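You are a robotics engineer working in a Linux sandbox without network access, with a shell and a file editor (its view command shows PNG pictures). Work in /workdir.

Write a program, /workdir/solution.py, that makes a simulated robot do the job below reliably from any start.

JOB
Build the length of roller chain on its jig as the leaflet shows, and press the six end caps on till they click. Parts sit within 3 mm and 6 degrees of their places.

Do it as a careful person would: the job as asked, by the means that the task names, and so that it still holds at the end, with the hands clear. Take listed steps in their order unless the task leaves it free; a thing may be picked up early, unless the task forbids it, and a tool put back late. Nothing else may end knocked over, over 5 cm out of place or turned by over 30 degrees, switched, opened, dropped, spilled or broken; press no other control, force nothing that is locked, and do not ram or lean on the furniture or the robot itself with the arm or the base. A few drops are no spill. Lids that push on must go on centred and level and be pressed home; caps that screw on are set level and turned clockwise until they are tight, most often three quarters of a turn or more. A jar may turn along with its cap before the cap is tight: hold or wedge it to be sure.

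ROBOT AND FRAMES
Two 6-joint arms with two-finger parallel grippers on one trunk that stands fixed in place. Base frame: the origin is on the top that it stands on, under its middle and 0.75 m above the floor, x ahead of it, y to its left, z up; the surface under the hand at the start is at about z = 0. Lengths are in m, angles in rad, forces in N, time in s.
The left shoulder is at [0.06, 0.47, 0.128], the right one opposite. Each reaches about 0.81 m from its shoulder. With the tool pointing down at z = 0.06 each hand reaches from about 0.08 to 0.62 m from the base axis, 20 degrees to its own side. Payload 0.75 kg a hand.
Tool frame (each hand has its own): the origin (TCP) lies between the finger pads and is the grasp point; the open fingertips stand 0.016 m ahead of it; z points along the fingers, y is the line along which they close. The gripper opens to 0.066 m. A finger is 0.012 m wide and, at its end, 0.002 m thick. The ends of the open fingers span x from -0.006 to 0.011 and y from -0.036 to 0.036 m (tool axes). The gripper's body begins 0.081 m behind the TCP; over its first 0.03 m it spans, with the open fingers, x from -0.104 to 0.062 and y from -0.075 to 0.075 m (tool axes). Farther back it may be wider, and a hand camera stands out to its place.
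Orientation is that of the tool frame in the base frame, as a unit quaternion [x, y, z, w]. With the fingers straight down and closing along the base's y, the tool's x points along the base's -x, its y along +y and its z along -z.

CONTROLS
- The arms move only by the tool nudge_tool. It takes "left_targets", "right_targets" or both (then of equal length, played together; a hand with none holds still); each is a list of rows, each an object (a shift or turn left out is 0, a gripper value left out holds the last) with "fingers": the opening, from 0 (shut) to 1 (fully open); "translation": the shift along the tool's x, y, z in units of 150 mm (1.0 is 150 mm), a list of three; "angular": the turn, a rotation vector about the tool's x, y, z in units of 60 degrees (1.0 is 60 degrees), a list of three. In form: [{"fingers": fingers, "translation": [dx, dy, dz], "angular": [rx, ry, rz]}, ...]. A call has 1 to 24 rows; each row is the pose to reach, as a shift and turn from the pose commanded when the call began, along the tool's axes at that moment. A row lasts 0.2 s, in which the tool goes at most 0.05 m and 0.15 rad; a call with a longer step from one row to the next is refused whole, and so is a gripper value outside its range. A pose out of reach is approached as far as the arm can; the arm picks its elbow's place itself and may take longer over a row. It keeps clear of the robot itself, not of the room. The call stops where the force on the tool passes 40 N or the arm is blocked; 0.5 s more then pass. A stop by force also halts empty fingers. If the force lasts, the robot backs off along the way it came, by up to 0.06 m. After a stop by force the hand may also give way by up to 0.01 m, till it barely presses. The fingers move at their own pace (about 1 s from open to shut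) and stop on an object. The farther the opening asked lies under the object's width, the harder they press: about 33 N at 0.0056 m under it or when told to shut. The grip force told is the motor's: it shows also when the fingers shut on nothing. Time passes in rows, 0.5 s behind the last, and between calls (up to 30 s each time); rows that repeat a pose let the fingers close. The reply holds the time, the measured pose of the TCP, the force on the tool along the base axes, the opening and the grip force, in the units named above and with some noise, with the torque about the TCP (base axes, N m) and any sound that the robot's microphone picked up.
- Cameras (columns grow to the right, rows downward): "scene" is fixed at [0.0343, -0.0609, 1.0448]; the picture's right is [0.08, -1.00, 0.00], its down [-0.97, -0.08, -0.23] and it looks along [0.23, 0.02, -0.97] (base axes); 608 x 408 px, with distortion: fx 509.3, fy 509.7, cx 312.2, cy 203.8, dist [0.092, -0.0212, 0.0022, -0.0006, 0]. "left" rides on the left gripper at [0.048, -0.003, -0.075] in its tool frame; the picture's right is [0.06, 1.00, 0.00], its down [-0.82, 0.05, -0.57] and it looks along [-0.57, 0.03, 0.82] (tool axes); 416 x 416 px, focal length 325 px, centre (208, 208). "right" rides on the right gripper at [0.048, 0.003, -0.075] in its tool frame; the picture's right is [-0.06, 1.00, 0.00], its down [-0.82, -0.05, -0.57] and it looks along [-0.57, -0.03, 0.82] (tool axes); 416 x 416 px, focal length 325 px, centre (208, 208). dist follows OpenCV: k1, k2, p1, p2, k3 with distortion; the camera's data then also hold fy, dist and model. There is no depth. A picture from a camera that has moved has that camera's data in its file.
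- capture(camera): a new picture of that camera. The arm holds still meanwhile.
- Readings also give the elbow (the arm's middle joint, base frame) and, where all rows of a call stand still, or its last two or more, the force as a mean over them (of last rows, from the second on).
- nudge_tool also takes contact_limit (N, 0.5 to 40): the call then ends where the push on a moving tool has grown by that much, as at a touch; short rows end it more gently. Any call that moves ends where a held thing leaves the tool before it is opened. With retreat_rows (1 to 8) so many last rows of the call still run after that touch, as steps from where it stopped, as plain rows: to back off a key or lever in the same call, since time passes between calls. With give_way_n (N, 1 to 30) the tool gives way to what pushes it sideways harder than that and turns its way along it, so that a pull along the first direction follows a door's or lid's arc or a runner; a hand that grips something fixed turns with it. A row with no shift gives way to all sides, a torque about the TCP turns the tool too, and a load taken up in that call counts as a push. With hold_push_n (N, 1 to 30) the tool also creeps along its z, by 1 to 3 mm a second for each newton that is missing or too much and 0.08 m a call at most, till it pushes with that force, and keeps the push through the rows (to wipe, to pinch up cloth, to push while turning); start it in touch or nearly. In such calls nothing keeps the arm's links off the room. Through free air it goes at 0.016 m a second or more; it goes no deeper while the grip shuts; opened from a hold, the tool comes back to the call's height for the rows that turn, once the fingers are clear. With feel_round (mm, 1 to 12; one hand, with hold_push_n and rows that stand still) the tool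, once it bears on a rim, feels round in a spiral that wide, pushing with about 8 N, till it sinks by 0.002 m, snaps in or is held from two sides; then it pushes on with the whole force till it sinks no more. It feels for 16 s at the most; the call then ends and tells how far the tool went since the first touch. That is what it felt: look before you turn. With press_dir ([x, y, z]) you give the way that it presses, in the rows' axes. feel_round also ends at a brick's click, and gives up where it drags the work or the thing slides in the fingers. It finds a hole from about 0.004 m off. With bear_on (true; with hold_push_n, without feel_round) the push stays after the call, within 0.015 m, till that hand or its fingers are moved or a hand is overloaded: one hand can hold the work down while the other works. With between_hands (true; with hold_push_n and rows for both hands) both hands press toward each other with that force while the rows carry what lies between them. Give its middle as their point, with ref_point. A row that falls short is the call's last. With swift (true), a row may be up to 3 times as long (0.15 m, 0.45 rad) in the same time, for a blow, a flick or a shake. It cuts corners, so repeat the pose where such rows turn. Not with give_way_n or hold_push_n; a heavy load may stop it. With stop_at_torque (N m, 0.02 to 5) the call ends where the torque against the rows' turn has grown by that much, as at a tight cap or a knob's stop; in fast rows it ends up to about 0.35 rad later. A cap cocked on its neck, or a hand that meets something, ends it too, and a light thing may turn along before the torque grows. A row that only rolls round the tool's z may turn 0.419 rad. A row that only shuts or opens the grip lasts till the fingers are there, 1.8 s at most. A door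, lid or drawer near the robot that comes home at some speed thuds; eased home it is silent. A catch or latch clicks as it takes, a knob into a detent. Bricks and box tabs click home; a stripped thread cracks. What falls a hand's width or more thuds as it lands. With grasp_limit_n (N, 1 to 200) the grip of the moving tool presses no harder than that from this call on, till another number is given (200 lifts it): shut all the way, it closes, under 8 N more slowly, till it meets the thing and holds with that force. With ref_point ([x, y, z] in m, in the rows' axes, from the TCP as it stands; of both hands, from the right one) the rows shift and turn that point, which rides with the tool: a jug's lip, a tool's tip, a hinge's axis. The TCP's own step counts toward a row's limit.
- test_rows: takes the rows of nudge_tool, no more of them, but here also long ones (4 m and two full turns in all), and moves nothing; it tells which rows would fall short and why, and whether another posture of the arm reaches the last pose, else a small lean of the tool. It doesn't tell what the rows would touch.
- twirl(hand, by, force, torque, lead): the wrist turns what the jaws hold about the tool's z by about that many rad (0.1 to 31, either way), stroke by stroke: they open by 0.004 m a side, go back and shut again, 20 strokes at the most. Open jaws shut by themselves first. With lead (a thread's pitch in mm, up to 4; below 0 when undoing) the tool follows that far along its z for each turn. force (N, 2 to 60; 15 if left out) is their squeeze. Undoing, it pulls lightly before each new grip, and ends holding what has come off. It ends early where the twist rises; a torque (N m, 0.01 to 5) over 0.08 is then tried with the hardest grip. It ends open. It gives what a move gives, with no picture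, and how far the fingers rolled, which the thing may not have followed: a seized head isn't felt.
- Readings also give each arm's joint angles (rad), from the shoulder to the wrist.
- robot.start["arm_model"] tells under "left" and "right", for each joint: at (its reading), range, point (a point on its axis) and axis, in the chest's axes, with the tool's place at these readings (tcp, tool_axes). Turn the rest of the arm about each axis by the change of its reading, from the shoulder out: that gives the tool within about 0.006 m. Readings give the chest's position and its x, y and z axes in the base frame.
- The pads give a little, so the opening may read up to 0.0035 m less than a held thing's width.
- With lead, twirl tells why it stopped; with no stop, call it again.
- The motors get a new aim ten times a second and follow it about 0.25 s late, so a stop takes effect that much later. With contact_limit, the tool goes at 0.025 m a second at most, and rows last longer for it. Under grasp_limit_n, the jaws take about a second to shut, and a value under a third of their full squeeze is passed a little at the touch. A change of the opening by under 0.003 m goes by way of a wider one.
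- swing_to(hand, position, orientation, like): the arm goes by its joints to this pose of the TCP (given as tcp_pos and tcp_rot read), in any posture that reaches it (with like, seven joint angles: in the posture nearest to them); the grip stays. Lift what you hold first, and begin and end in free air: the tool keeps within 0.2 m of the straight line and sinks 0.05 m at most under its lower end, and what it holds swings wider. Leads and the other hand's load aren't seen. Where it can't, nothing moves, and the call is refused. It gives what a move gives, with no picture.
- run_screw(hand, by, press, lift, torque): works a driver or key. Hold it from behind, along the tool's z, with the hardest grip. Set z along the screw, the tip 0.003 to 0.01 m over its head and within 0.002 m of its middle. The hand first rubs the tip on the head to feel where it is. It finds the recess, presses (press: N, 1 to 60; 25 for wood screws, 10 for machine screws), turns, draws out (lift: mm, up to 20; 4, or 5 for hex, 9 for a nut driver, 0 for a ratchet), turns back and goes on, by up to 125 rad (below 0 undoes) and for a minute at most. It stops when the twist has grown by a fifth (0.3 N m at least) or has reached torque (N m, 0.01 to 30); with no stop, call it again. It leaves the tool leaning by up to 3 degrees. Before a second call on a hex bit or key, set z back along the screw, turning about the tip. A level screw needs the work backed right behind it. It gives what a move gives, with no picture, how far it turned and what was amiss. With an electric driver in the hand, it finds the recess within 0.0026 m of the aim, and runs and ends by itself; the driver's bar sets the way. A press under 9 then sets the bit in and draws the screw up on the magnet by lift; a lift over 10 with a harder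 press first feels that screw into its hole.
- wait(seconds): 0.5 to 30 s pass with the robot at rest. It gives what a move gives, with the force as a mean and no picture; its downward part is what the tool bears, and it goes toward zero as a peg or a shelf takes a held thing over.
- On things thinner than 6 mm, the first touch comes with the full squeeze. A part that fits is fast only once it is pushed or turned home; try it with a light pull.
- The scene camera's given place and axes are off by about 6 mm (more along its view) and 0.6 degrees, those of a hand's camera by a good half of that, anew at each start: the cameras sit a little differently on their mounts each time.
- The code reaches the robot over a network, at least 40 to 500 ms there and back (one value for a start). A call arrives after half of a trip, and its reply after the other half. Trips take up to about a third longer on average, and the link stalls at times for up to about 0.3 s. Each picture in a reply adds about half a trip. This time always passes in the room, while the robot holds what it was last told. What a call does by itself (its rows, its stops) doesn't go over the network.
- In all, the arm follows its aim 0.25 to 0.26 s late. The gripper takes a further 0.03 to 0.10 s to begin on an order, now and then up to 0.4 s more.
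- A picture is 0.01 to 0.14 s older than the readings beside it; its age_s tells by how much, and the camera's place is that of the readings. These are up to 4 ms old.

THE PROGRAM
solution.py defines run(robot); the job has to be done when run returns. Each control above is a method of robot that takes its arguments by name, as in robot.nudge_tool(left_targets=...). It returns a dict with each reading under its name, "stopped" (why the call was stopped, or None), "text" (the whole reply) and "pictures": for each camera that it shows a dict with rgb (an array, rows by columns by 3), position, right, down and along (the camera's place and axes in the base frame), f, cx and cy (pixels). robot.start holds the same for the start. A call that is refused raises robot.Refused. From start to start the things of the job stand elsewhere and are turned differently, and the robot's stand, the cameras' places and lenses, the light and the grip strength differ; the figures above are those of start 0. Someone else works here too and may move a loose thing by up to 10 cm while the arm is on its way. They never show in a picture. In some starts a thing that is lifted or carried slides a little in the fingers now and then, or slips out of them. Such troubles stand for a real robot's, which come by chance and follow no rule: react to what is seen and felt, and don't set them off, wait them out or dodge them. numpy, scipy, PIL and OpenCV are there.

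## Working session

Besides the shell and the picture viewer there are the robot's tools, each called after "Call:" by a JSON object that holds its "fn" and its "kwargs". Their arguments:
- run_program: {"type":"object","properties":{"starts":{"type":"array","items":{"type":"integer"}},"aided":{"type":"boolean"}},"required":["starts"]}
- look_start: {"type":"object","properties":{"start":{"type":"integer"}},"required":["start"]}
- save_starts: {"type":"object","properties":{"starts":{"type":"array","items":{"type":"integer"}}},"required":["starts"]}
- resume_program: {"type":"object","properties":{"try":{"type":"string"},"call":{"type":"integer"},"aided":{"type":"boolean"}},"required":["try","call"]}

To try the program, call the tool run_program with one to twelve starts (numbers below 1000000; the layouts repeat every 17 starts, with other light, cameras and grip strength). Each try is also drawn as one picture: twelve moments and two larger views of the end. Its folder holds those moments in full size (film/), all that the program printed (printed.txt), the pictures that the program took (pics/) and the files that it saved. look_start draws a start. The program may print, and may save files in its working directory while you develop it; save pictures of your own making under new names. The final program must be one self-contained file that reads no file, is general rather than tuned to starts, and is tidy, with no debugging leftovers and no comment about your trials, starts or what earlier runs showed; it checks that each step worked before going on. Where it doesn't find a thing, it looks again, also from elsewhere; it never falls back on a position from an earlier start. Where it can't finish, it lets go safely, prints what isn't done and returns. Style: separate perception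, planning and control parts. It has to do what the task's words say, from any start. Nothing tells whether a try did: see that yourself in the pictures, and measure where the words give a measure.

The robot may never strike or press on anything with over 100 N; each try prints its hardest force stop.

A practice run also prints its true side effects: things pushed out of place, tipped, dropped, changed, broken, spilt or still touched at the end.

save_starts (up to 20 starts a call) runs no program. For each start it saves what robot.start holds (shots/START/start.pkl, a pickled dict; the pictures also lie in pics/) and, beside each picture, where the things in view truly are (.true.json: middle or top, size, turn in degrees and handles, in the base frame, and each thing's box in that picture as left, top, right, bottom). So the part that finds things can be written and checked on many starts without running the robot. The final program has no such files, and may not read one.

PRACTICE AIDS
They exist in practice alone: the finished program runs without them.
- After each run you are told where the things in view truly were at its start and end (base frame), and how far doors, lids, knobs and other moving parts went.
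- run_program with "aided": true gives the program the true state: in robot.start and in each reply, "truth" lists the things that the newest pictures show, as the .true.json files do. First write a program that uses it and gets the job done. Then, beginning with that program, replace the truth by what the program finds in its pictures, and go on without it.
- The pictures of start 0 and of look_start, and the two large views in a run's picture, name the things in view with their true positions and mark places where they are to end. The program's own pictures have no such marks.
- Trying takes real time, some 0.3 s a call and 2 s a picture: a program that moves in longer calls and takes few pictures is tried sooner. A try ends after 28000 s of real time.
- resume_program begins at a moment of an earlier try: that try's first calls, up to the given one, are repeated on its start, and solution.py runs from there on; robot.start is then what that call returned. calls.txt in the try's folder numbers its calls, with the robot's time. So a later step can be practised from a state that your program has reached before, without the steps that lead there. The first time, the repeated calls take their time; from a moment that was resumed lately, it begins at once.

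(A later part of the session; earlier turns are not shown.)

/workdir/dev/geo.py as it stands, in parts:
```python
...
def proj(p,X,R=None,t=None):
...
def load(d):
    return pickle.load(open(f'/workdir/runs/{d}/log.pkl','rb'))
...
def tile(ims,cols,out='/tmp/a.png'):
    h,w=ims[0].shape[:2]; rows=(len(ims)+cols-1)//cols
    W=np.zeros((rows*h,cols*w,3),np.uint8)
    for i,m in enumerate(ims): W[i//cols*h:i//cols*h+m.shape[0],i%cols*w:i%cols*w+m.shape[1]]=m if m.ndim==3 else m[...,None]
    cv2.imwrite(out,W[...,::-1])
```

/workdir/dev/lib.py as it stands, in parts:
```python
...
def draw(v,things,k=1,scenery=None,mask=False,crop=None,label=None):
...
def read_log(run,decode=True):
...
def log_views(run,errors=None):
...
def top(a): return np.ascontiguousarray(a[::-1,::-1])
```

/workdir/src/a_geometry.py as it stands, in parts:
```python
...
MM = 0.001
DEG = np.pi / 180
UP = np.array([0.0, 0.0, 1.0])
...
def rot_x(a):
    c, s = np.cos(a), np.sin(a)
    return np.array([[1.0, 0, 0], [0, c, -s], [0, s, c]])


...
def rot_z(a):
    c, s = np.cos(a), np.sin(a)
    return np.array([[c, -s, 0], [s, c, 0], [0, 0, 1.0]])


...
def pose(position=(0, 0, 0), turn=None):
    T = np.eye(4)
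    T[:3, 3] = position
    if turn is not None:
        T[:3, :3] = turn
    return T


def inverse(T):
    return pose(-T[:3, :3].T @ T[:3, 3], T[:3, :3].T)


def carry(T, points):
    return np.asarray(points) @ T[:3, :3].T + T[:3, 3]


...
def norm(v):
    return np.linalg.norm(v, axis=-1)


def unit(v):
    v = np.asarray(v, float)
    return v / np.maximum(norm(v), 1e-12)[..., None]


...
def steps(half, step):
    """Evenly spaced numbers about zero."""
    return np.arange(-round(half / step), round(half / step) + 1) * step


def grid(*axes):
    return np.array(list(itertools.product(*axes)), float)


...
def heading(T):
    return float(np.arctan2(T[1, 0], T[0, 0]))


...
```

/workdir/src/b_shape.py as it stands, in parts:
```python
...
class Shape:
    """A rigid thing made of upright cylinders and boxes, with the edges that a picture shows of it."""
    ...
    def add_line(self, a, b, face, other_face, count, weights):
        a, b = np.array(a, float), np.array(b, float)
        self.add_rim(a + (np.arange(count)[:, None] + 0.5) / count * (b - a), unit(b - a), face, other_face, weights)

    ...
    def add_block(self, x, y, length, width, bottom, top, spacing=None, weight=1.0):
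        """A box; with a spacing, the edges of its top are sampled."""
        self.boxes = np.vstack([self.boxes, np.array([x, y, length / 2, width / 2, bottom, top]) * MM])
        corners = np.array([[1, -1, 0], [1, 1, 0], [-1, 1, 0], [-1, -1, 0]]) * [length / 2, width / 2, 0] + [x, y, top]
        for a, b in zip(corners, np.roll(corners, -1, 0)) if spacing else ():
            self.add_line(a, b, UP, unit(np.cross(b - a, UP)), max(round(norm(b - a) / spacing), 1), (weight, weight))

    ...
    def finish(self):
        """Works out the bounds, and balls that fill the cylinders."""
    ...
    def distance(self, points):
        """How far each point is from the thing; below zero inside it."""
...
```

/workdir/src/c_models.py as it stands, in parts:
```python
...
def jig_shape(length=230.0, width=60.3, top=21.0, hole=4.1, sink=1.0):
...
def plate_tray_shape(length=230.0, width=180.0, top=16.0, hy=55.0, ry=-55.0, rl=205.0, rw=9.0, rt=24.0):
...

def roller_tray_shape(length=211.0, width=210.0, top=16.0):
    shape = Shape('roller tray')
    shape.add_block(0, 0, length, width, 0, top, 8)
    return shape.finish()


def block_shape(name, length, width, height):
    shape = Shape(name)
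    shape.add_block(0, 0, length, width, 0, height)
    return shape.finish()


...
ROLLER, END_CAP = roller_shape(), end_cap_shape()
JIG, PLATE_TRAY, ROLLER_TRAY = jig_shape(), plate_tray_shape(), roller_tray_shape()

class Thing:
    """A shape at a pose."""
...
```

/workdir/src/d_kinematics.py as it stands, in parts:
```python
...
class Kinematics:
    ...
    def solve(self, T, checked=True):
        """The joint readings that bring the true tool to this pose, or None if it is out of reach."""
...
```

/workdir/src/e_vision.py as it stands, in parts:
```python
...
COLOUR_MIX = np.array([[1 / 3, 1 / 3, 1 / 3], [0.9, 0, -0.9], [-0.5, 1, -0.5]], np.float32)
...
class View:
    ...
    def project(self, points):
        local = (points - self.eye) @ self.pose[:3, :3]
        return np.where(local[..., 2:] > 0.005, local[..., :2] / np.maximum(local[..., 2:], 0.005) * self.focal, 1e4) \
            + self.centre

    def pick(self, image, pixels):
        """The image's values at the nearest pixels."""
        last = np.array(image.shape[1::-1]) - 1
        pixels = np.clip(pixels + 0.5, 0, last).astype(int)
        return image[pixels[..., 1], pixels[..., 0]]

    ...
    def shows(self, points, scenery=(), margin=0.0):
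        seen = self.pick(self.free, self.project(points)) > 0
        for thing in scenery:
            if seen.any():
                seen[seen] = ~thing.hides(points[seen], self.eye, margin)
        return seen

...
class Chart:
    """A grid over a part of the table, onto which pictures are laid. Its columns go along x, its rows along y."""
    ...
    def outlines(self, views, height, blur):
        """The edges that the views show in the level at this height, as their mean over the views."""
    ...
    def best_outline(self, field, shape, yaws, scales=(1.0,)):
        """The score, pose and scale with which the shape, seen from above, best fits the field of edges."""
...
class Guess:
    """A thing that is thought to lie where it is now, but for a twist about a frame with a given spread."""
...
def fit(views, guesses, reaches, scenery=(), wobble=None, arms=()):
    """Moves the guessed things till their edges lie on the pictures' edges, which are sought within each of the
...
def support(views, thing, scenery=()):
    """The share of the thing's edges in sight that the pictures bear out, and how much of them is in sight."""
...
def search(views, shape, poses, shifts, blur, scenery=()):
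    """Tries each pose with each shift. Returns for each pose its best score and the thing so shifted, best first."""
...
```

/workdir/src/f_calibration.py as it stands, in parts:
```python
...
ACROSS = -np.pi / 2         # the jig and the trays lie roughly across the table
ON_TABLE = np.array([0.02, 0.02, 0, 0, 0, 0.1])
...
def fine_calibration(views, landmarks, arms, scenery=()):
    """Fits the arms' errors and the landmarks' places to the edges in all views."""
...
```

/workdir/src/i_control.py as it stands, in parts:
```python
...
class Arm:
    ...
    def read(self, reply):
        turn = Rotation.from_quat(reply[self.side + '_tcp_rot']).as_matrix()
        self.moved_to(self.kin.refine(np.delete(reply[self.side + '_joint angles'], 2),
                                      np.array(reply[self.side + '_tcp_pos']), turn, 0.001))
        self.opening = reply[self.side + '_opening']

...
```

Call:
{"fn": "run_program", "kwargs": {"starts": [111,112,113,114,115,116,117,118], "aided": true}}

```text
start 111: the program ran to its end; ended at 245 s after 112 calls; force stops 0; side effects: none; picture: runs/016_start111/film.png
truly, at the start (base frame, m): pin link middle [0.195, 0.077, 0.073], turned 118.0 degrees; outer plate middle [0.224, 0.403, 0.025], turned -95.0 degrees; pin link middle [0.35, -0.01, 0.073], turned -9.0 degrees; outer plate middle [0.217, 0.333, 0.025], turned -95.0 degrees; pin link middle [0.423, 0.33, 0.073], turned 104.0 degrees; inner link middle [0.133, 0.368, 0.007], turned 175.0 degrees; inner link middle [0.361, 0.408, 0.023], turned -44.0 degrees; conveyor roller middle [0.283, -0.208, 0.07], turned -89.0 degrees; conveyor roller middle [0.284, -0.273, 0.07], turned -89.0 degrees; conveyor roller middle [0.286, -0.338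, 0.07], turned -89.0 degrees; conveyor roller middle [0.343, -0.206, 0.07], turned -89.0 degrees; conveyor roller middle [0.344, -0.271, 0.07], turned -89.0 degrees; conveyor roller middle [0.346, -0.336, 0.07], turned -89.0 degrees; end cap middle [0.181, -0.211, 0.023], turned -89.0 degrees; end cap middle [0.182, -0.276, 0.023], turned -89.0 degrees; end cap middle [0.184, -0.341, 0.023], turned -89.0 degrees
truly, at the end (base frame, m): pin link middle [0.195, 0.077, 0.073], turned 118.0 degrees; outer plate middle [0.224, 0.403, 0.025], turned -95.0 degrees; pin link middle [0.35, -0.01, 0.073], turned -9.0 degrees; outer plate middle [0.217, 0.333, 0.025], turned -95.0 degrees; pin link middle [0.423, 0.33, 0.073], turned 104.0 degrees; outer plate middle [0.211, 0.263, 0.025], turned -95.0 degrees; inner link middle [0.133, 0.368, 0.007], turned 175.0 degrees; inner link middle [0.361, 0.408, 0.023], turned -44.0 degrees; conveyor roller middle [0.283, -0.208, 0.07], turned -89.0 degrees; conveyor roller middle [0.284, -0.273, 0.07], turned -89.0 degrees; conveyor roller middle [0.286, -0.338, 0.07], turned -89.0 degrees; conveyor roller middle [0.343, -0.206, 0.07], turned -89.0 degrees; conveyor roller middle [0.344, -0.271, 0.07], turned -89.0 degrees; conveyor roller middle [0.346, -0.336, 0.07], turned -89.0 degrees; end cap middle [0.181, -0.211, 0.023], turned -89.0 degrees; end cap middle [0.182, -0.276, 0.023], turned -89.0 degrees
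21 [261.    2.8   0. ] -89.71078350951448
calls 112 real 188 cpu 38

start 112: the program ran to its end; ended at 277 s after 115 calls; force stops 0; side effects: none; picture: runs/016_start112/film.png
truly, at the start (base frame, m): pin link middle [0.38, 0.145, 0.073], turned -80.0 degrees; outer plate middle [0.206, 0.423, 0.025], turned -92.0 degrees; pin link middle [0.357, 0.01, 0.073], turned 84.0 degrees; outer plate middle [0.203, 0.353, 0.025], turned -92.0 degrees; pin link middle [0.397, 0.409, 0.073], turned -178.0 degrees; outer plate middle [0.2, 0.283, 0.025], turned -92.0 degrees; inner link middle [0.115, 0.301, 0.007], turned -22.0 degrees; inner link middle [0.192, 0.026, 0.007], turned 85.0 degrees; conveyor roller middle [0.26, -0.17, 0.07], turned -87.0 degrees; conveyor roller middle [0.263, -0.234, 0.07], turned -87.0 degrees; conveyor roller middle [0.267, -0.299, 0.07], turned -87.0 degrees; conveyor roller middle [0.319, -0.166, 0.07], turned -87.0 degrees; conveyor roller middle [0.323, -0.231, 0.07], turned -87.0 degrees; conveyor roller middle [0.327, -0.296, 0.07], turned -87.0 degrees; end cap middle [0.158, -0.176, 0.023], turned -87.0 degrees; end cap middle [0.162, -0.241, 0.023], turned -87.0 degrees
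truly, at the end (base frame, m): pin link middle [0.38, 0.145, 0.073], turned -80.0 degrees; outer plate middle [0.206, 0.423, 0.025], turned -92.0 degrees; pin link middle [0.357, 0.01, 0.073], turned 84.0 degrees; outer plate middle [0.203, 0.353, 0.025], turned -92.0 degrees; pin link middle [0.397, 0.409, 0.073], turned -178.0 degrees; outer plate middle [0.2, 0.283, 0.025], turned -92.0 degrees; inner link middle [0.115, 0.301, 0.007], turned -22.0 degrees; inner link middle [0.192, 0.026, 0.007], turned 85.0 degrees; conveyor roller middle [0.26, -0.17, 0.07], turned -87.0 degrees; conveyor roller middle [0.263, -0.234, 0.07], turned -87.0 degrees; conveyor roller middle [0.267, -0.299, 0.07], turned -87.0 degrees; conveyor roller middle [0.319, -0.166, 0.07], turned -87.0 degrees; conveyor roller middle [0.323, -0.231, 0.07], turned -87.0 degrees; conveyor roller middle [0.327, -0.296, 0.07], turned -87.0 degrees; end cap middle [0.158, -0.176, 0.023], turned -87.0 degrees; end cap middle [0.162, -0.241, 0.023], turned -87.0 degrees
20 [256.9  48.5   0. ] -90.12053275432552
calls 115 real 197 cpu 34

start 113: the program ran to its end; ended at 301 s after 112 calls; force stops 0; side effects: none; picture: runs/016_start113/film.png
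truly, at the start (base frame, m): pin link middle [0.408, 0.088, 0.073], turned 99.0 degrees; outer plate middle [0.217, 0.35, 0.025], turned -90.0 degrees; pin link middle [0.077, 0.299, 0.073], turned -71.0 degrees; outer plate middle [0.217, 0.28, 0.025], turned -90.0 degrees; pin link middle [0.344, 0.093, 0.073], turned -7.0 degrees; outer plate middle [0.217, 0.21, 0.025], turned -90.0 degrees; inner link middle [0.389, 0.218, 0.014], turned 169.0 degrees; inner link middle [0.374, 0.436, 0.007], turned -177.0 degrees; conveyor roller middle [0.315, -0.241, 0.07], turned -93.0 degrees; conveyor roller middle [0.312, -0.306, 0.07], turned -93.0 degrees; conveyor roller middle [0.308, -0.371, 0.07], turned -93.0 degrees; conveyor roller middle [0.375, -0.244, 0.07], turned -93.0 degrees; conveyor roller middle [0.371, -0.309, 0.07], turned -93.0 degrees; conveyor roller middle [0.368, -0.374, 0.07], turned -93.0 degrees; end cap middle [0.227, -0.148, 0.007], turned -134.0 degrees; end cap middle [0.21, -0.301, 0.023], turned -93.0 degrees
truly, at the end (base frame, m): pin link middle [0.408, 0.088, 0.073], turned 99.0 degrees; outer plate middle [0.217, 0.35, 0.025], turned -90.0 degrees; pin link middle [0.077, 0.299, 0.073], turned -71.0 degrees; outer plate middle [0.217, 0.28, 0.025], turned -90.0 degrees; pin link middle [0.344, 0.093, 0.073], turned -7.0 degrees; outer plate middle [0.217, 0.21, 0.025], turned -90.0 degrees; inner link middle [0.389, 0.218, 0.014], turned 169.0 degrees; inner link middle [0.374, 0.436, 0.007], turned -177.0 degrees; conveyor roller middle [0.315, -0.241, 0.07], turned -93.0 degrees; conveyor roller middle [0.312, -0.306, 0.07], turned -93.0 degrees; conveyor roller middle [0.308, -0.371, 0.07], turned -93.0 degrees; conveyor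 roller middle [0.375, -0.244, 0.07], turned -93.0 degrees; conveyor roller middle [0.371, -0.309, 0.07], turned -93.0 degrees; conveyor roller middle [0.368, -0.374, 0.07], turned -93.0 degrees; end cap middle [0.227, -0.148, 0.007], turned -134.0 degrees; end cap middle [0.21, -0.301, 0.023], turned -93.0 degrees
20 [260.8   1.8   0. ] -90.34767083761861
calls 112 real 203 cpu 33

start 114: the program ran to its end; ended at 247 s after 113 calls; force stops 0; side effects: none; picture: runs/016_start114/film.png
truly, at the start (base frame, m): pin link middle [0.361, 0.375, 0.073], turned -162.0 degrees; outer plate middle [0.166, 0.277, 0.025], turned -86.0 degrees; pin link middle [0.362, 0.01, 0.073], turned -62.0 degrees; outer plate middle [0.17, 0.208, 0.025], turned -86.0 degrees; pin link middle [0.212, -0.175, 0.073], turned 67.0 degrees; outer plate middle [0.174, 0.138, 0.025], turned -86.0 degrees; inner link middle [0.307, 0.082, 0.007], turned 159.0 degrees; inner link middle [0.114, 0.247, 0.007], turned -41.0 degrees; conveyor roller middle [0.299, -0.293, 0.07], turned -83.0 degrees; conveyor roller middle [0.307, -0.357, 0.07], turned -83.0 degrees; conveyor roller middle [0.314, -0.422, 0.07], turned -83.0 degrees; conveyor roller middle [0.359, -0.286, 0.07], turned -83.0 degrees; conveyor roller middle [0.366, -0.351, 0.07], turned -83.0 degrees; conveyor roller middle [0.374, -0.415, 0.07], turned -83.0 degrees; end cap middle [0.198, -0.305, 0.023], turned -83.0 degrees; end cap middle [0.206, -0.369, 0.023], turned -83.0 degrees
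truly, at the end (base frame, m): pin link middle [0.361, 0.375, 0.073], turned -162.0 degrees; outer plate middle [0.166, 0.277, 0.025], turned -86.0 degrees; pin link middle [0.362, 0.01, 0.073], turned -62.0 degrees; outer plate middle [0.17, 0.208, 0.025], turned -86.0 degrees; pin link middle [0.212, -0.175, 0.073], turned 67.0 degrees; outer plate middle [0.174, 0.138, 0.025], turned -86.0 degrees; inner link middle [0.307, 0.082, 0.007], turned 159.0 degrees; inner link middle [0.114, 0.247, 0.007], turned -41.0 degrees; conveyor roller middle [0.299, -0.293, 0.07], turned -83.0 degrees; conveyor roller middle [0.307, -0.357, 0.07], turned -83.0 degrees; conveyor roller middle [0.314, -0.422, 0.07], turned -83.0 degrees; conveyor roller middle [0.359, -0.286, 0.07], turned -83.0 degrees; conveyor roller middle [0.366, -0.351, 0.07], turned -83.0 degrees; conveyor roller middle [0.374, -0.415, 0.07], turned -83.0 degrees; end cap middle [0.198, -0.305, 0.023], turned -83.0 degrees; end cap middle [0.206, -0.369, 0.023], turned -83.0 degrees
20 [258.  -99.4   0. ] -89.5497544324542
calls 113 real 193 cpu 36

start 115: the program ran to its end; ended at 264 s after 111 calls; force stops 0; side effects: none; picture: runs/016_start115/film.png
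truly, at the start (base frame, m): pin link middle [0.39, 0.092, 0.073], turned 16.0 degrees; outer plate middle [0.105, 0.254, 0.025], turned -71.0 degrees; pin link middle [0.4, 0.311, 0.073], turned 149.0 degrees; outer plate middle [0.128, 0.188, 0.025], turned -71.0 degrees; pin link middle [0.355, -0.158, 0.073], turned -2.0 degrees; outer plate middle [0.152, 0.122, 0.025], turned -71.0 degrees; inner link middle [0.391, 0.24, 0.007], turned -58.0 degrees; inner link middle [0.327, 0.009, 0.007], turned -100.0 degrees; conveyor roller middle [0.311, -0.306, 0.07], turned -108.0 degrees; conveyor roller middle [0.291, -0.368, 0.07], turned -108.0 degrees; conveyor roller middle [0.27, -0.429, 0.07], turned -108.0 degrees; conveyor roller middle [0.368, -0.324, 0.07], turned -108.0 degrees; conveyor roller middle [0.348, -0.386, 0.07], turned -108.0 degrees; conveyor roller middle [0.328, -0.448, 0.07], turned -108.0 degrees; end cap middle [0.214, -0.274, 0.023], turned -108.0 degrees; end cap middle [0.194, -0.336, 0.023], turned -108.0 degrees
truly, at the end (base frame, m): pin link middle [0.39, 0.092, 0.073], turned 16.0 degrees; outer plate middle [0.105, 0.254, 0.025], turned -71.0 degrees; pin link middle [0.4, 0.311, 0.073], turned 149.0 degrees; outer plate middle [0.128, 0.188, 0.025], turned -71.0 degrees; pin link middle [0.355, -0.158, 0.073], turned -2.0 degrees; outer plate middle [0.152, 0.122, 0.025], turned -71.0 degrees; inner link middle [0.391, 0.24, 0.007], turned -58.0 degrees; inner link middle [0.327, 0.009, 0.007], turned -100.0 degrees; conveyor roller middle [0.311, -0.306, 0.07], turned -108.0 degrees; conveyor roller middle [0.291, -0.368, 0.07], turned -108.0 degrees; conveyor roller middle [0.27, -0.429, 0.07], turned -108.0 degrees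; conveyor roller middle [0.368, -0.324, 0.07], turned -108.0 degrees; conveyor roller middle [0.348, -0.386, 0.07], turned -108.0 degrees; conveyor roller middle [0.328, -0.448, 0.07], turned -108.0 degrees; end cap middle [0.214, -0.274, 0.023], turned -108.0 degrees; end cap middle [0.194, -0.336, 0.023], turned -108.0 degrees
22 [263.9 -97.5   0. ] -89.60028410862411
calls 111 real 196 cpu 36

start 116: the program ran to its end; ended at 250 s after 114 calls; force stops 0; side effects: none; picture: runs/016_start116/film.png
truly, at the start (base frame, m): pin link middle [0.141, 0.291, 0.073], turned 30.0 degrees; pin link middle [0.383, 0.129, 0.073], turned 78.0 degrees; pin link middle [0.144, 0.209, 0.073], turned -116.0 degrees; outer plate middle [0.217, 0.31, 0.025], turned -90.0 degrees; inner link middle [0.219, 0.528, 0.007], turned -78.0 degrees; inner link middle [0.319, 0.531, 0.007], turned 133.0 degrees; conveyor roller middle [0.312, -0.151, 0.07], turned -85.0 degrees; conveyor roller middle [0.317, -0.216, 0.07], turned -85.0 degrees; conveyor roller middle [0.323, -0.28, 0.07], turned -85.0 degrees; conveyor roller middle [0.371, -0.146, 0.07], turned -85.0 degrees; conveyor roller middle [0.377, -0.21, 0.07], turned -85.0 degrees; conveyor roller middle [0.382, -0.275, 0.07], turned -85.0 degrees; end cap middle [0.21, -0.16, 0.023], turned -85.0 degrees; end cap middle [0.215, -0.224, 0.023], turned -85.0 degrees; end cap middle [0.221, -0.289, 0.023], turned -85.0 degrees; end cap middle [0.257, -0.156, 0.023], turned -85.0 degrees
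truly, at the end (base frame, m): pin link middle [0.141, 0.291, 0.073], turned 30.0 degrees; outer plate middle [0.217, 0.45, 0.025], turned -90.0 degrees; pin link middle [0.383, 0.129, 0.073], turned 78.0 degrees; pin link middle [0.144, 0.209, 0.073], turned -116.0 degrees; outer plate middle [0.217, 0.31, 0.025], turned -90.0 degrees; inner link middle [0.219, 0.528, 0.007], turned -78.0 degrees; inner link middle [0.319, 0.531, 0.007], turned 133.0 degrees; conveyor roller middle [0.312, -0.151, 0.07], turned -85.0 degrees; conveyor roller middle [0.317, -0.216, 0.07], turned -85.0 degrees; conveyor roller middle [0.323, -0.28, 0.07], turned -85.0 degrees; conveyor roller middle [0.371, -0.146, 0.07], turned -85.0 degrees; conveyor roller middle [0.377, -0.21, 0.07], turned -85.0 degrees; conveyor roller middle [0.382, -0.275, 0.07], turned -85.0 degrees; end cap middle [0.21, -0.16, 0.023], turned -85.0 degrees; end cap middle [0.215, -0.224, 0.023], turned -85.0 degrees; end cap middle [0.221, -0.289, 0.023], turned -85.0 degrees
21 [259.2 100.4   0. ] -89.97805331721325
calls 114 real 194 cpu 35

start 117: the program ran to its end; ended at 291 s after 114 calls; force stops 0; side effects: none; picture: runs/016_start117/film.png
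truly, at the start (base frame, m): pin link middle [0.304, 0.424, 0.073], turned -121.0 degrees; outer plate middle [0.212, 0.33, 0.025], turned -90.0 degrees; pin link middle [0.394, -0.019, 0.073], turned -142.0 degrees; outer plate middle [0.211, 0.26, 0.025], turned -90.0 degrees; pin link middle [0.406, 0.313, 0.073], turned -51.0 degrees; outer plate middle [0.211, 0.19, 0.025], turned -90.0 degrees; inner link middle [0.195, 0.028, 0.007], turned -62.0 degrees; inner link middle [0.31, -0.013, 0.007], turned 92.0 degrees; conveyor roller middle [0.303, -0.267, 0.07], turned -106.0 degrees; conveyor roller middle [0.285, -0.329, 0.07], turned -106.0 degrees; conveyor roller middle [0.267, -0.392, 0.07], turned -106.0 degrees; conveyor roller middle [0.36, -0.283, 0.07], turned -106.0 degrees; conveyor roller middle [0.343, -0.345, 0.07], turned -106.0 degrees; conveyor roller middle [0.325, -0.408, 0.07], turned -106.0 degrees; end cap middle [0.205, -0.239, 0.023], turned -106.0 degrees; end cap middle [0.187, -0.301, 0.023], turned -106.0 degrees
truly, at the end (base frame, m): pin link middle [0.304, 0.424, 0.073], turned -121.0 degrees; outer plate middle [0.212, 0.33, 0.025], turned -90.0 degrees; pin link middle [0.394, -0.019, 0.073], turned -142.0 degrees; outer plate middle [0.211, 0.26, 0.025], turned -90.0 degrees; pin link middle [0.406, 0.313, 0.073], turned -51.0 degrees; outer plate middle [0.211, 0.19, 0.025], turned -90.0 degrees; inner link middle [0.195, 0.028, 0.007], turned -62.0 degrees; inner link middle [0.31, -0.013, 0.007], turned 92.0 degrees; conveyor roller middle [0.303, -0.267, 0.07], turned -106.0 degrees; conveyor roller middle [0.285, -0.329, 0.07], turned -106.0 degrees; conveyor roller middle [0.267, -0.392, 0.07], turned -106.0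 degrees; conveyor roller middle [0.36, -0.283, 0.07], turned -106.0 degrees; conveyor roller middle [0.343, -0.345, 0.07], turned -106.0 degrees; conveyor roller middle [0.325, -0.408, 0.07], turned -106.0 degrees; end cap middle [0.205, -0.239, 0.023], turned -106.0 degrees; end cap middle [0.187, -0.301, 0.023], turned -106.0 degrees
20 [257.8   1.4   0. ] -89.97361055403363
calls 114 real 208 cpu 34

start 118: the program ran to its end; ended at 246 s after 112 calls; force stops 0; side effects: none; picture: runs/016_start118/film.png
truly, at the start (base frame, m): pin link middle [0.099, 0.184, 0.073], turned -146.0 degrees; outer plate middle [0.202, 0.28, 0.025], turned -89.0 degrees; pin link middle [0.409, 0.001, 0.073], turned 141.0 degrees; outer plate middle [0.202, 0.21, 0.025], turned -89.0 degrees; outer plate middle [0.203, 0.14, 0.025], turned -89.0 degrees; inner link middle [0.191, 0.346, 0.007], turned 146.0 degrees; inner link middle [0.149, -0.118, 0.007], turned 25.0 degrees; conveyor roller middle [0.272, -0.329, 0.07], turned -68.0 degrees; conveyor roller middle [0.297, -0.389, 0.07], turned -68.0 degrees; conveyor roller middle [0.322, -0.449, 0.07], turned -68.0 degrees; conveyor roller middle [0.328, -0.306, 0.07], turned -68.0 degrees; conveyor roller middle [0.352, -0.366, 0.07], turned -68.0 degrees; conveyor roller middle [0.377, -0.426, 0.07], turned -68.0 degrees; end cap middle [0.203, -0.428, 0.023], turned -68.0 degrees; end cap middle [0.227, -0.488, 0.023], turned -68.0 degrees; end cap middle [0.221, -0.35, 0.023], turned -68.0 degrees
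truly, at the end (base frame, m): pin link middle [0.099, 0.184, 0.073], turned -146.0 degrees; outer plate middle [0.202, 0.28, 0.025], turned -89.0 degrees; pin link middle [0.409, 0.001, 0.073], turned 141.0 degrees; outer plate middle [0.202, 0.21, 0.025], turned -89.0 degrees; pin link middle [0.416, 0.225, 0.073], turned -63.0 degrees; outer plate middle [0.203, 0.14, 0.025], turned -89.0 degrees; inner link middle [0.191, 0.346, 0.007], turned 146.0 degrees; inner link middle [0.149, -0.118, 0.007], turned 25.0 degrees; conveyor roller middle [0.272, -0.329, 0.07], turned -68.0 degrees; conveyor roller middle [0.297, -0.389, 0.07], turned -68.0 degrees; conveyor roller middle [0.322, -0.449, 0.07], turned -68.0 degrees; conveyor roller middle [0.328, -0.306, 0.07], turned -68.0 degrees; conveyor roller middle [0.352, -0.366, 0.07], turned -68.0 degrees; conveyor roller middle [0.377, -0.426, 0.07], turned -68.0 degrees; end cap middle [0.178, -0.368, 0.023], turned -68.0 degrees; end cap middle [0.203, -0.428, 0.023], turned -68.0 degrees
21 [263.8 -96.4   0. ] -89.49413600159141
calls 112 real 190 cpu 34
```

```bash
cd /workdir/dev; cat >> lib.py <<'E'
def survey(n):
    d=glob.glob(f'/workdir/runs/01[56]_start{n}')[0]
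    err,J=pickle.load(open(d+'/cal.pkl','rb'))
    kins,V,truth=log_views(d,err)
    return kins,V,truth,Thing(JIG,J)
E
cat > u1.py <<'E'
from lib import *
kins,V,truth,jig=survey(112)
L=read_log('016_start112')
sc=[r['pictures']['scene']['rgb'] for n,k,r in L if n=='capture' and k['camera']=='scene'][0]
ims=[draw(V[i],[],label=str(i)) for i in (6,7,11,12,13,21,26,27)]
tile(ims,4)
cv2.imwrite('/tmp/b.png',cv2.resize(sc,None,fx=2,fy=2,interpolation=cv2.INTER_CUBIC)[...,::-1])
E
python u1.py
```

```text
(no output)
```

View /tmp/a.png

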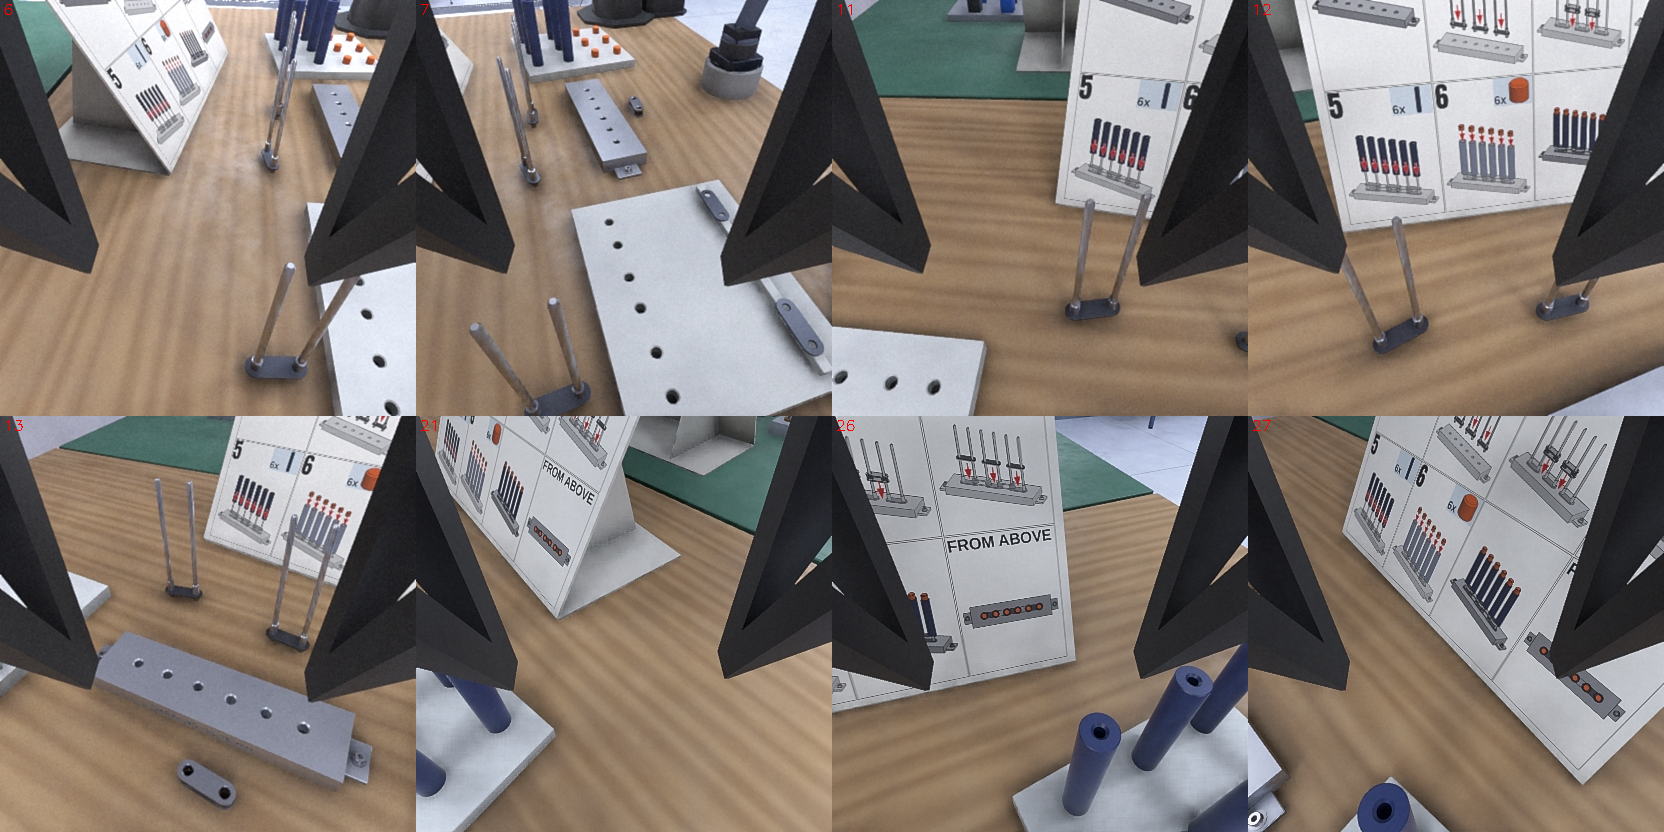

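View /tmp/b.png

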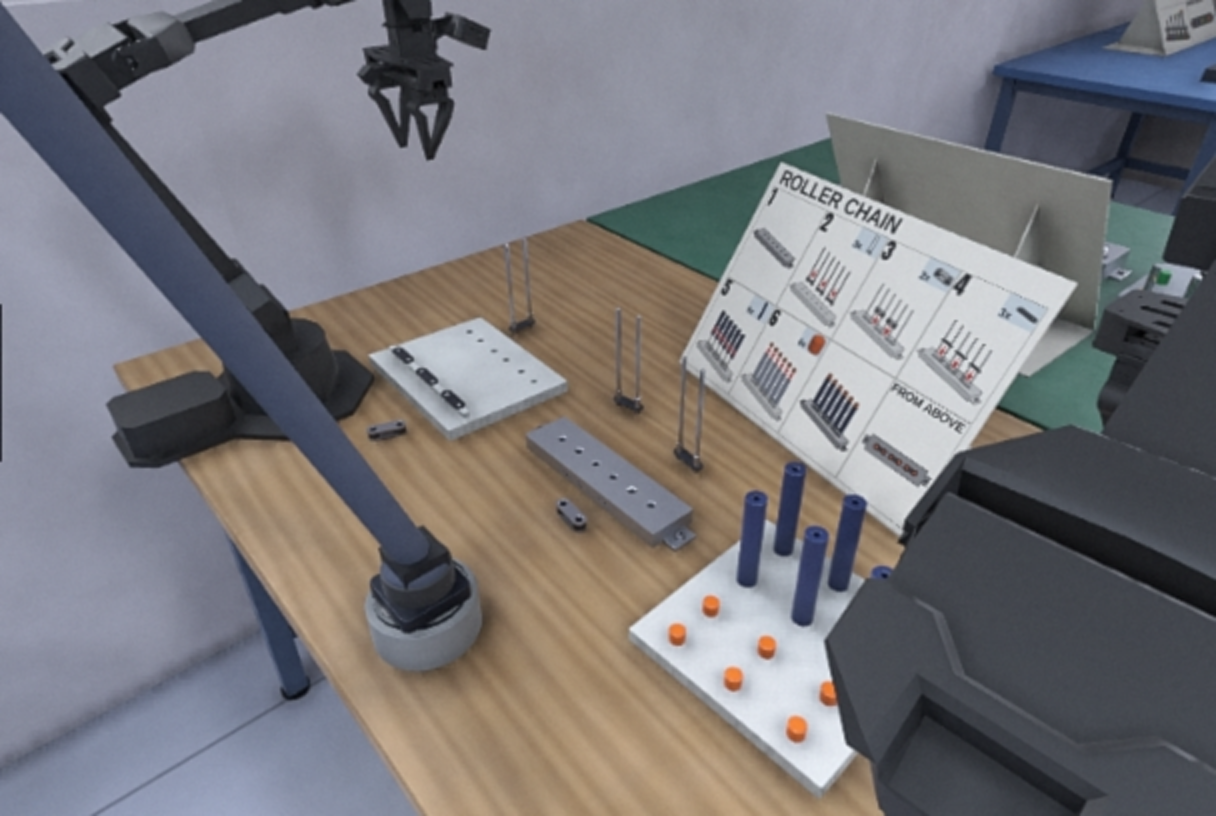

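```bash
cd /workdir/dev; cat > u2.py <<'E'
from lib import *
kins,V,truth,jig=survey(112)
def ray(i,u,v):
    w=V[i]; p=np.array([415-u,415-v])-w.centre
    return w.eye, unit(w.pose[:3,:3]@np.r_[p/w.focal,1])
def tri(*obs):
    A=0;b=0
    for o in obs:
        e,d=ray(*o); P=np.eye(3)-np.outer(d,d); A=A+P; b=b+P@e
    return np.linalg.solve(A,b)
a=tri((6,168,173),(11,225,203),(12,97,231)); b=tri((21,141,200),(26,243,244),(27,334,367))
print(a*1000,b*1000,norm(a-b)*1000)
# side direction
def plane(i,p,q):
    return unit(np.cross(ray(i,*p)[1],ray(i,*q)[1]))
d=unit(np.cross(plane(6,(168,173),(65,0)),plane(11,(225,203),(258,0)))); print(d, np.degrees(np.arccos(abs(d[2]))))
d=unit(np.cross(plane(21,(141,200),(222,0)),plane(26,(243,244),(213,0)))); print(d, np.degrees(np.arccos(abs(d[2]))))
e,r=ray(21,264,139); print('base rear',(e-r*e[2]/r[2])*1000)
L=read_log('016_start112'); p=[r['pictures']['scene'] for n,k,r in L if n=='capture' and k['camera']=='scene'][0]
from geo import proj
d=d*np.sign(d[2])
for h in (0.24,0.26,0.28,0.3): print(h,proj(p,np.array([a+d*h,b+d*h]))*2)
print(proj(p,np.array([a,b]))*2)
E
python u2.py
```

```text
[508.02 175.25   4.07] [ 434.67 -235.8     7.71] 417.5555560157215
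[ 0.42 -0.12  0.9 ] 26.133980282700506
[-0.53  0.07 -0.85] 32.19226610370937
base rear [ 625.38 -266.45    0.  ]
0.24 [[ 760.98  203.09]
 [1031.    333.  ]]
0.26 [[ 768.27  189.26]
 [1043.13  314.87]]
0.28 [[ 775.65  175.27]
 [1055.49  296.44]]
0.3 [[ 783.13  161.11]
 [1068.07  277.72]]
[[679.47 357.83]
 [900.27 532.17]]
```

```bash
cd /workdir; python - <<'E'
s=open('src/c_models.py').read()
s=s.replace('''def block_shape(''','''def leaflet_shape(width=420.0, height=297.0):
    """The board, upright and facing -y, with the room that its stand takes behind it."""
    shape = Shape('leaflet')
    shape.add_block(0, 86, width, 170, 0, height)
    corners = np.array([[-1, 0, 1], [-1, 0, 0], [1, 0, 0], [1, 0, 1]]) * [width / 2, 0, height]
    front = np.array([0.0, -1.0, 0.0])
    for a, b in zip(corners, corners[1:]):
        shape.add_line(a, b, front, front, 16, (1, 1))
    return shape.finish()


def block_shape(''')
s=s.replace("JIG, PLATE_TRAY, ROLLER_TRAY = jig_shape(), plate_tray_shape(), roller_tray_shape()","JIG, PLATE_TRAY, ROLLER_TRAY, LEAFLET = jig_shape(), plate_tray_shape(), roller_tray_shape(), leaflet_shape()")
open('src/c_models.py','w').write(s)
E
cat > src/g_find.py <<'E'


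# ======================================================================================================
# Perception: finding the trays, the leaflet and the parts
# ======================================================================================================

TABLE_LOW, TABLE_HIGH = np.array([-0.03, -0.68]), np.array([0.68, 0.68])


def find_tray(views, shape, low, high, scenery=()):
    """The tray within these bounds, or None."""
    chart = Chart(low, high, 2 * MM)
    _, T, _ = chart.best_outline(chart.outlines(views, 16 * MM, 2 * MM), shape, ACROSS + steps(44, 2) * DEG)
    tray = Thing(shape, T)
    fit(views, [Guess(tray, ON_TABLE)], (6, 4, 2), scenery)
    return tray, support(views, tray, scenery)


def find_leaflet(views, scenery=()):
    poses = [pose([0.5, 0, 4 * MM], rot_z(ACROSS + yaw) @ rot_x(-30 * DEG)) for yaw in steps(27, 3) * DEG]
    leaflet = search(views, LEAFLET, poses, grid(steps(0.12, 0.006), steps(0.25, 0.01), [0]), 3, scenery)[0][1]
    fit(views, [Guess(leaflet, [0.02, 0.02, 0.002, 0.03, 0.03, 0.1], pose(leaflet.pose[:3, 3]))], (10, 6, 4, 2), scenery)
    return leaflet, support(views, leaflet, scenery)
E
cd dev; cat > u3.py <<'E'
from lib import *
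for n in range(102,119):
    kins,V,truth,jig=survey(n); V=V[:30]
    t=time.time()
    pt,s1=find_tray(V,PLATE_TRAY,(0.0,-0.05),(0.6,0.68))
    rt,s2=find_tray(V,ROLLER_TRAY,(0.0,-0.68),(0.6,0.05))
    t1=time.time()
    lf,s3=find_leaflet(V); t2=time.time()
    f=lambda t,s:'%s %.0f (%.2f %.0f)'%(t.pose[:3,3]*1000,heading(t.pose)/DEG,*s)
    print(n,f(pt,s1),f(rt,s2),f(lf,s3),'lean %.1f'%(np.arccos(lf.pose[2,2])/DEG),'%.1f %.1f'%(t1-t,t2-t1))
    if n in (105,106,110,112,116):
        for t in truth:
            if t['name'] in('conveyor roller','end cap'): print(np.round(carry(inverse(rt.pose),t['centre'])[:2]*1000),end='')
        print()
E
python u3.py
```

```text
102 [205.84 213.19   0.  ] -78 (0.84 787) [ 273.88 -400.25    0.  ] -75 (0.61 1083) [ 462.67 -160.94    6.57] -98 (0.89 316) lean 29.6 2.4 1.6
103 [276.56 159.68   0.  ] -89 (0.27 943) [ 322.68 -363.44    0.  ] -88 (0.64 862) [479.18  27.5    5.38] -104 (0.56 223) lean 29.9 2.3 1.4
104 [301.73 164.11   0.  ] -89 (0.75 1162) [ 299.83 -413.47    0.  ] -108 (0.62 986) [ 492.67 -166.59    6.26] -78 (0.88 290) lean 29.9 2.4 1.6
105 [271.77 210.92   0.  ] -82 (0.82 1002) [ 298.82 -401.33    0.  ] -82 (0.61 1096) [479.97  16.58   6.47] -97 (0.91 246) lean 29.8 2.4 1.6
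[-66.  24.][ 0. 24.][65. 24.][-65.  84.][-0. 84.][64. 85.][-65. -78.][ -0. -78.]
106 [270.54 349.79   0.  ] -92 (0.84 778) [ 219.95 -203.41    0.  ] -105 (0.65 891) [459.85 115.71   6.62] -86 (0.88 240) lean 29.9 2.4 1.5
[-67.  19.][-2. 19.][64. 19.][-67.  79.][-1. 79.][63. 79.][-67. -82.][ -2. -82.][ 63. -82.]
107 [245.07 139.2    0.  ] -98 (0.27 1068) [ 265.76 -344.24    0.  ] -92 (0.43 1069) [421.72 -66.14   5.12] -91 (0.47 320) lean 30.4 2.3 1.5
108 [276.22 229.77   0.  ] -90 (0.48 977) [ 261.89 -307.79    0.  ] -100 (0.55 989) [ 477.26 -139.12    6.53] -89 (0.66 330) lean 30.2 2.4 1.6
109 [238.42 308.98   0.  ] -77 (0.60 701) [ 253.95 -287.86    0.  ] -93 (0.44 807) [492.31   4.97   5.01] -101 (0.70 257) lean 30.0 2.3 1.6
110 [281.33 424.63   0.  ] -88 (0.85 783) [ 187.42 -181.81    0.  ] -100 (0.68 794) [488.26  45.08   6.28] -96 (0.95 208) lean 29.8 2.4 1.4
[-65.  20.][ 1. 20.][65. 21.][-64.  80.][ 1. 80.][66. 81.][-64. -81.][  1. -82.]
111 [274.62 329.89   0.  ] -95 (0.84 837) [ 266.67 -270.79    0.  ] -88 (0.62 1095) [445.1  -16.35   6.58] -102 (0.86 296) lean 29.7 2.3 1.5
112 [258.94 348.74   0.  ] -92 (0.86 753) [ 239.76 -237.02    0.  ] -87 (0.57 953) [469.39 -29.22   6.6 ] -100 (0.79 315) lean 29.9 2.3 1.5
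[-66.  24.][-2. 23.][64. 23.][-66.  83.][-1. 83.][64. 83.][-66. -78.][ -1. -78.][ 63. -78.]
113 [278.01 281.54   0.  ] -90 (0.82 842) [ 291.07 -303.87    0.  ] -93 (0.64 890) [447.61  78.09   5.36] -90 (0.80 273) lean 29.9 2.2 1.5
114 [223.95 210.81   0.  ] -86 (0.83 857) [ 287.09 -359.1     0.  ] -83 (0.63 935) [487.05 -34.33   5.61] -91 (0.82 229) lean 30.4 2.3 1.4
115 [184.74 209.61   0.  ] -70 (0.84 930) [ 277.21 -359.14    0.  ] -108 (0.64 630) [499.65 -34.12   5.11] -96 (0.65 234) lean 30.7 2.3 1.5
116 [274.06 380.02   0.  ] -90 (0.85 759) [ 296.28 -216.73    0.  ] -85 (0.66 874) [437.7   43.75   6.05] -88 (0.78 222) lean 29.8 2.8 1.5
[-64.  21.][ 1. 21.][65. 21.][-64.  80.][ 0. 81.][65. 80.][-64. -81.][  0. -82.][ 66. -81.][-64. -34.]
117 [267.57 260.9    0.  ] -90 (0.84 889) [ 263.57 -321.64    0.  ] -106 (0.65 839) [452.16  94.47   6.08] -90 (0.91 267) lean 29.9 2.4 1.5
118 [261.51 214.1    0.  ] -89 (0.86 868) [ 284.59 -392.44    0.  ] -67 (0.73 802) [482.86   1.84   5.58] -94 (0.89 224) lean 30.0 2.4 1.4
```

```bash
cd /workdir/dev; cat > u4.py <<'E'
from lib import *
for n in (110,112,116,118):
    kins,V,truth,jig=survey(n)
    rt,s2=find_tray(V[:30],ROLLER_TRAY,(0.0,-0.68),(0.6,0.05))
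    pt,s1=find_tray(V[:30],PLATE_TRAY,(0.0,-0.05),(0.6,0.68))
    fine_calibration(V,[jig,pt],list(kins.values()))
    best=[]
    for L in (205,208,210,212,215):
        for W in (200,203,206,209,212,215,218):
            t=Thing(roller_tray_shape(L,W),rt.pose.copy()); fit(V,[Guess(t,ON_TABLE)],(5,3,2)); best.append((support(V,t)[0],L,W,t))
    best.sort(key=lambda b:-b[0]); print(n,[(round(b[0],2),b[1],b[2]) for b in best[:5]],support(V,pt))
    for t in truth:
        if t['name'] in('conveyor roller','end cap'): print(np.round(carry(inverse(best[0][3].pose),t['centre'])[:2]*1000),end='')
    print()
E
python u4.py
```

```text
110 [(np.float64(0.69), 210, 209), (np.float64(0.68), 210, 212), (np.float64(0.65), 212, 212), (np.float64(0.65), 212, 209), (np.float64(0.65), 208, 209)] (np.float64(0.7804513385771246), np.float64(2343.4))
[-65.  20.][ 0. 20.][65. 21.][-65.  80.][ 0. 80.][65. 81.][-65. -81.][  1. -81.]
112 [(np.float64(0.63), 210, 209), (np.float64(0.62), 210, 212), (np.float64(0.61), 208, 209), (np.float64(0.61), 208, 212), (np.float64(0.6), 212, 209)] (np.float64(0.8389570310824283), np.float64(1777.6))
[-66.  24.][-2. 24.][63. 24.][-67.  83.][-2. 84.][63. 84.][-66. -78.][ -1. -78.][ 63. -77.]
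116 [(np.float64(0.67), 210, 212), (np.float64(0.67), 210, 209), (np.float64(0.67), 212, 212), (np.float64(0.66), 212, 209), (np.float64(0.63), 210, 215)] (np.float64(0.818690829834318), np.float64(1979.3))
[-64.  21.][ 1. 21.][65. 21.][-64.  80.][ 0. 81.][65. 80.][-64. -81.][  0. -82.][ 65. -81.][-64. -34.]
118 [(np.float64(0.69), 210, 209), (np.float64(0.69), 210, 212), (np.float64(0.68), 208, 209), (np.float64(0.68), 212, 209), (np.float64(0.68), 212, 212)] (np.float64(0.8443629137034215), np.float64(1534.9))
[-64.  13.][ 1. 13.][66. 12.][-63.  74.][ 2. 72.][67. 72.][  0. -89.][ 65. -90.][-64. -42.][-65. -89.]
```

```bash
cd /workdir; sed -i 's/def roller_tray_shape(length=211.0/def roller_tray_shape(length=210.0/' src/c_models.py; cd dev; cat > u5.py <<'E'
from lib import *
# stage-2 calibration for all surveys, cached
for n in range(102,119):
    kins,V,truth,jig=survey(n); arms=list(kins.values()); t=time.time()
    for it in range(2):
        pt,s1=find_tray(V[:30],PLATE_TRAY,(0.0,-0.05),(0.6,0.68))
        rt,s2=find_tray(V[:30],ROLLER_TRAY,(0.0,-0.68),(0.6,0.05))
        fine_calibration(V,[jig,pt,rt],arms)
        if s1[0]>0.7: break
    lf,s3=find_leaflet(V[:30])
    print(n,it,'%.0fs'%(time.time()-t),['%.2f'%support(V,x)[0] for x in (jig,pt,rt,lf)])
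    pickle.dump(({s:k.errors for s,k in kins.items()},[x.pose for x in (jig,pt,rt,lf)]),open(f'/tmp/cal2_{n}.pkl','wb'))
E
python u5.py
cat >> lib.py <<'E'
def survey2(n):
    d=glob.glob(f'/workdir/runs/01[56]_start{n}')[0]
    err,P=pickle.load(open(f'/tmp/cal2_{n}.pkl','rb'))
    kins,V,truth=log_views(d,err)
    return kins,V,truth,[Thing(s,T) for s,T in zip((JIG,PLATE_TRAY,ROLLER_TRAY,LEAFLET),P)]
E
```

```text
102 0 5s ['0.76', '0.79', '0.61', '0.91']
103 1 8s ['0.61', '0.30', '0.63', '0.69']
104 0 5s ['0.80', '0.85', '0.64', '0.91']
105 0 5s ['0.84', '0.85', '0.63', '0.92']
106 0 6s ['0.88', '0.84', '0.70', '0.88']
107 1 9s ['0.44', '0.39', '0.43', '0.52']
108 1 8s ['0.64', '0.62', '0.58', '0.85']
109 1 8s ['0.73', '0.82', '0.63', '0.89']
110 0 5s ['0.88', '0.78', '0.69', '0.95']
111 0 5s ['0.83', '0.79', '0.66', '0.87']
112 0 5s ['0.87', '0.84', '0.66', '0.84']
113 0 6s ['0.84', '0.83', '0.70', '0.80']
114 0 5s ['0.78', '0.81', '0.63', '0.83']
115 0 5s ['0.83', '0.85', '0.66', '0.74']
116 0 5s ['0.85', '0.82', '0.68', '0.81']
117 0 5s ['0.86', '0.85', '0.66', '0.89']
118 0 5s ['0.86', '0.84', '0.71', '0.90']
```

```bash
cd /workdir/dev; cat > u6.py <<'E'
from lib import *
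def oddness(view):
    here, around = (np.log(im.astype(np.float32) + 12) for im in (view.rgb, cv2.medianBlur(view.rgb, 45)))
    return norm((here - around) @ COLOUR_MIX.T * [1, 2.5, 2.5])
ims=[]
for n in map(int,sys.argv[1:]):
    kins,V,truth,F=survey2(n); V=V[:30]
    ch=Chart((0,-0.62),(0.6,0.62),0.002); P=ch.places.copy(); flat=P.reshape(-1,3)
    h=np.full(len(flat),0.008)
    for t in F[1:3]: h[t.distance(flat+0.008*UP)<0.004]=0.024
    flat[:,2]=h; S=[];C=[]; t0=time.time()
    for v in V:
        seen=v.shows(flat,F[3:])&(norm(flat-v.eye)<0.45)
        s=v.pick(oddness(v),v.project(flat)); S.append(np.where(seen,s,np.nan)); C.append(np.where(seen[:,None],v.pick(v.rgb,v.project(flat)),np.nan))
    S=np.sort(np.array(S),0); cnt=np.isfinite(S).sum(0)
    q=np.nan_to_num(np.take_along_axis(S,(cnt//4)[None],0)[0])*(cnt>1)
    print(time.time()-t0)
    import warnings; warnings.simplefilter('ignore')
    ims.append(top(np.nan_to_num(np.nanmedian(np.array(C),0)).reshape(P.shape).astype(np.uint8).transpose(1,0,2)))
    ims.append(top(np.clip(q.reshape(P.shape[:2]).T*400,0,255).astype(np.uint8)))
tile(ims,2)
E
python u6.py 103 107 110 113
```

```text
1.9222280979156494
1.7956562042236328
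1.827864646911621
2.0304033756256104
```

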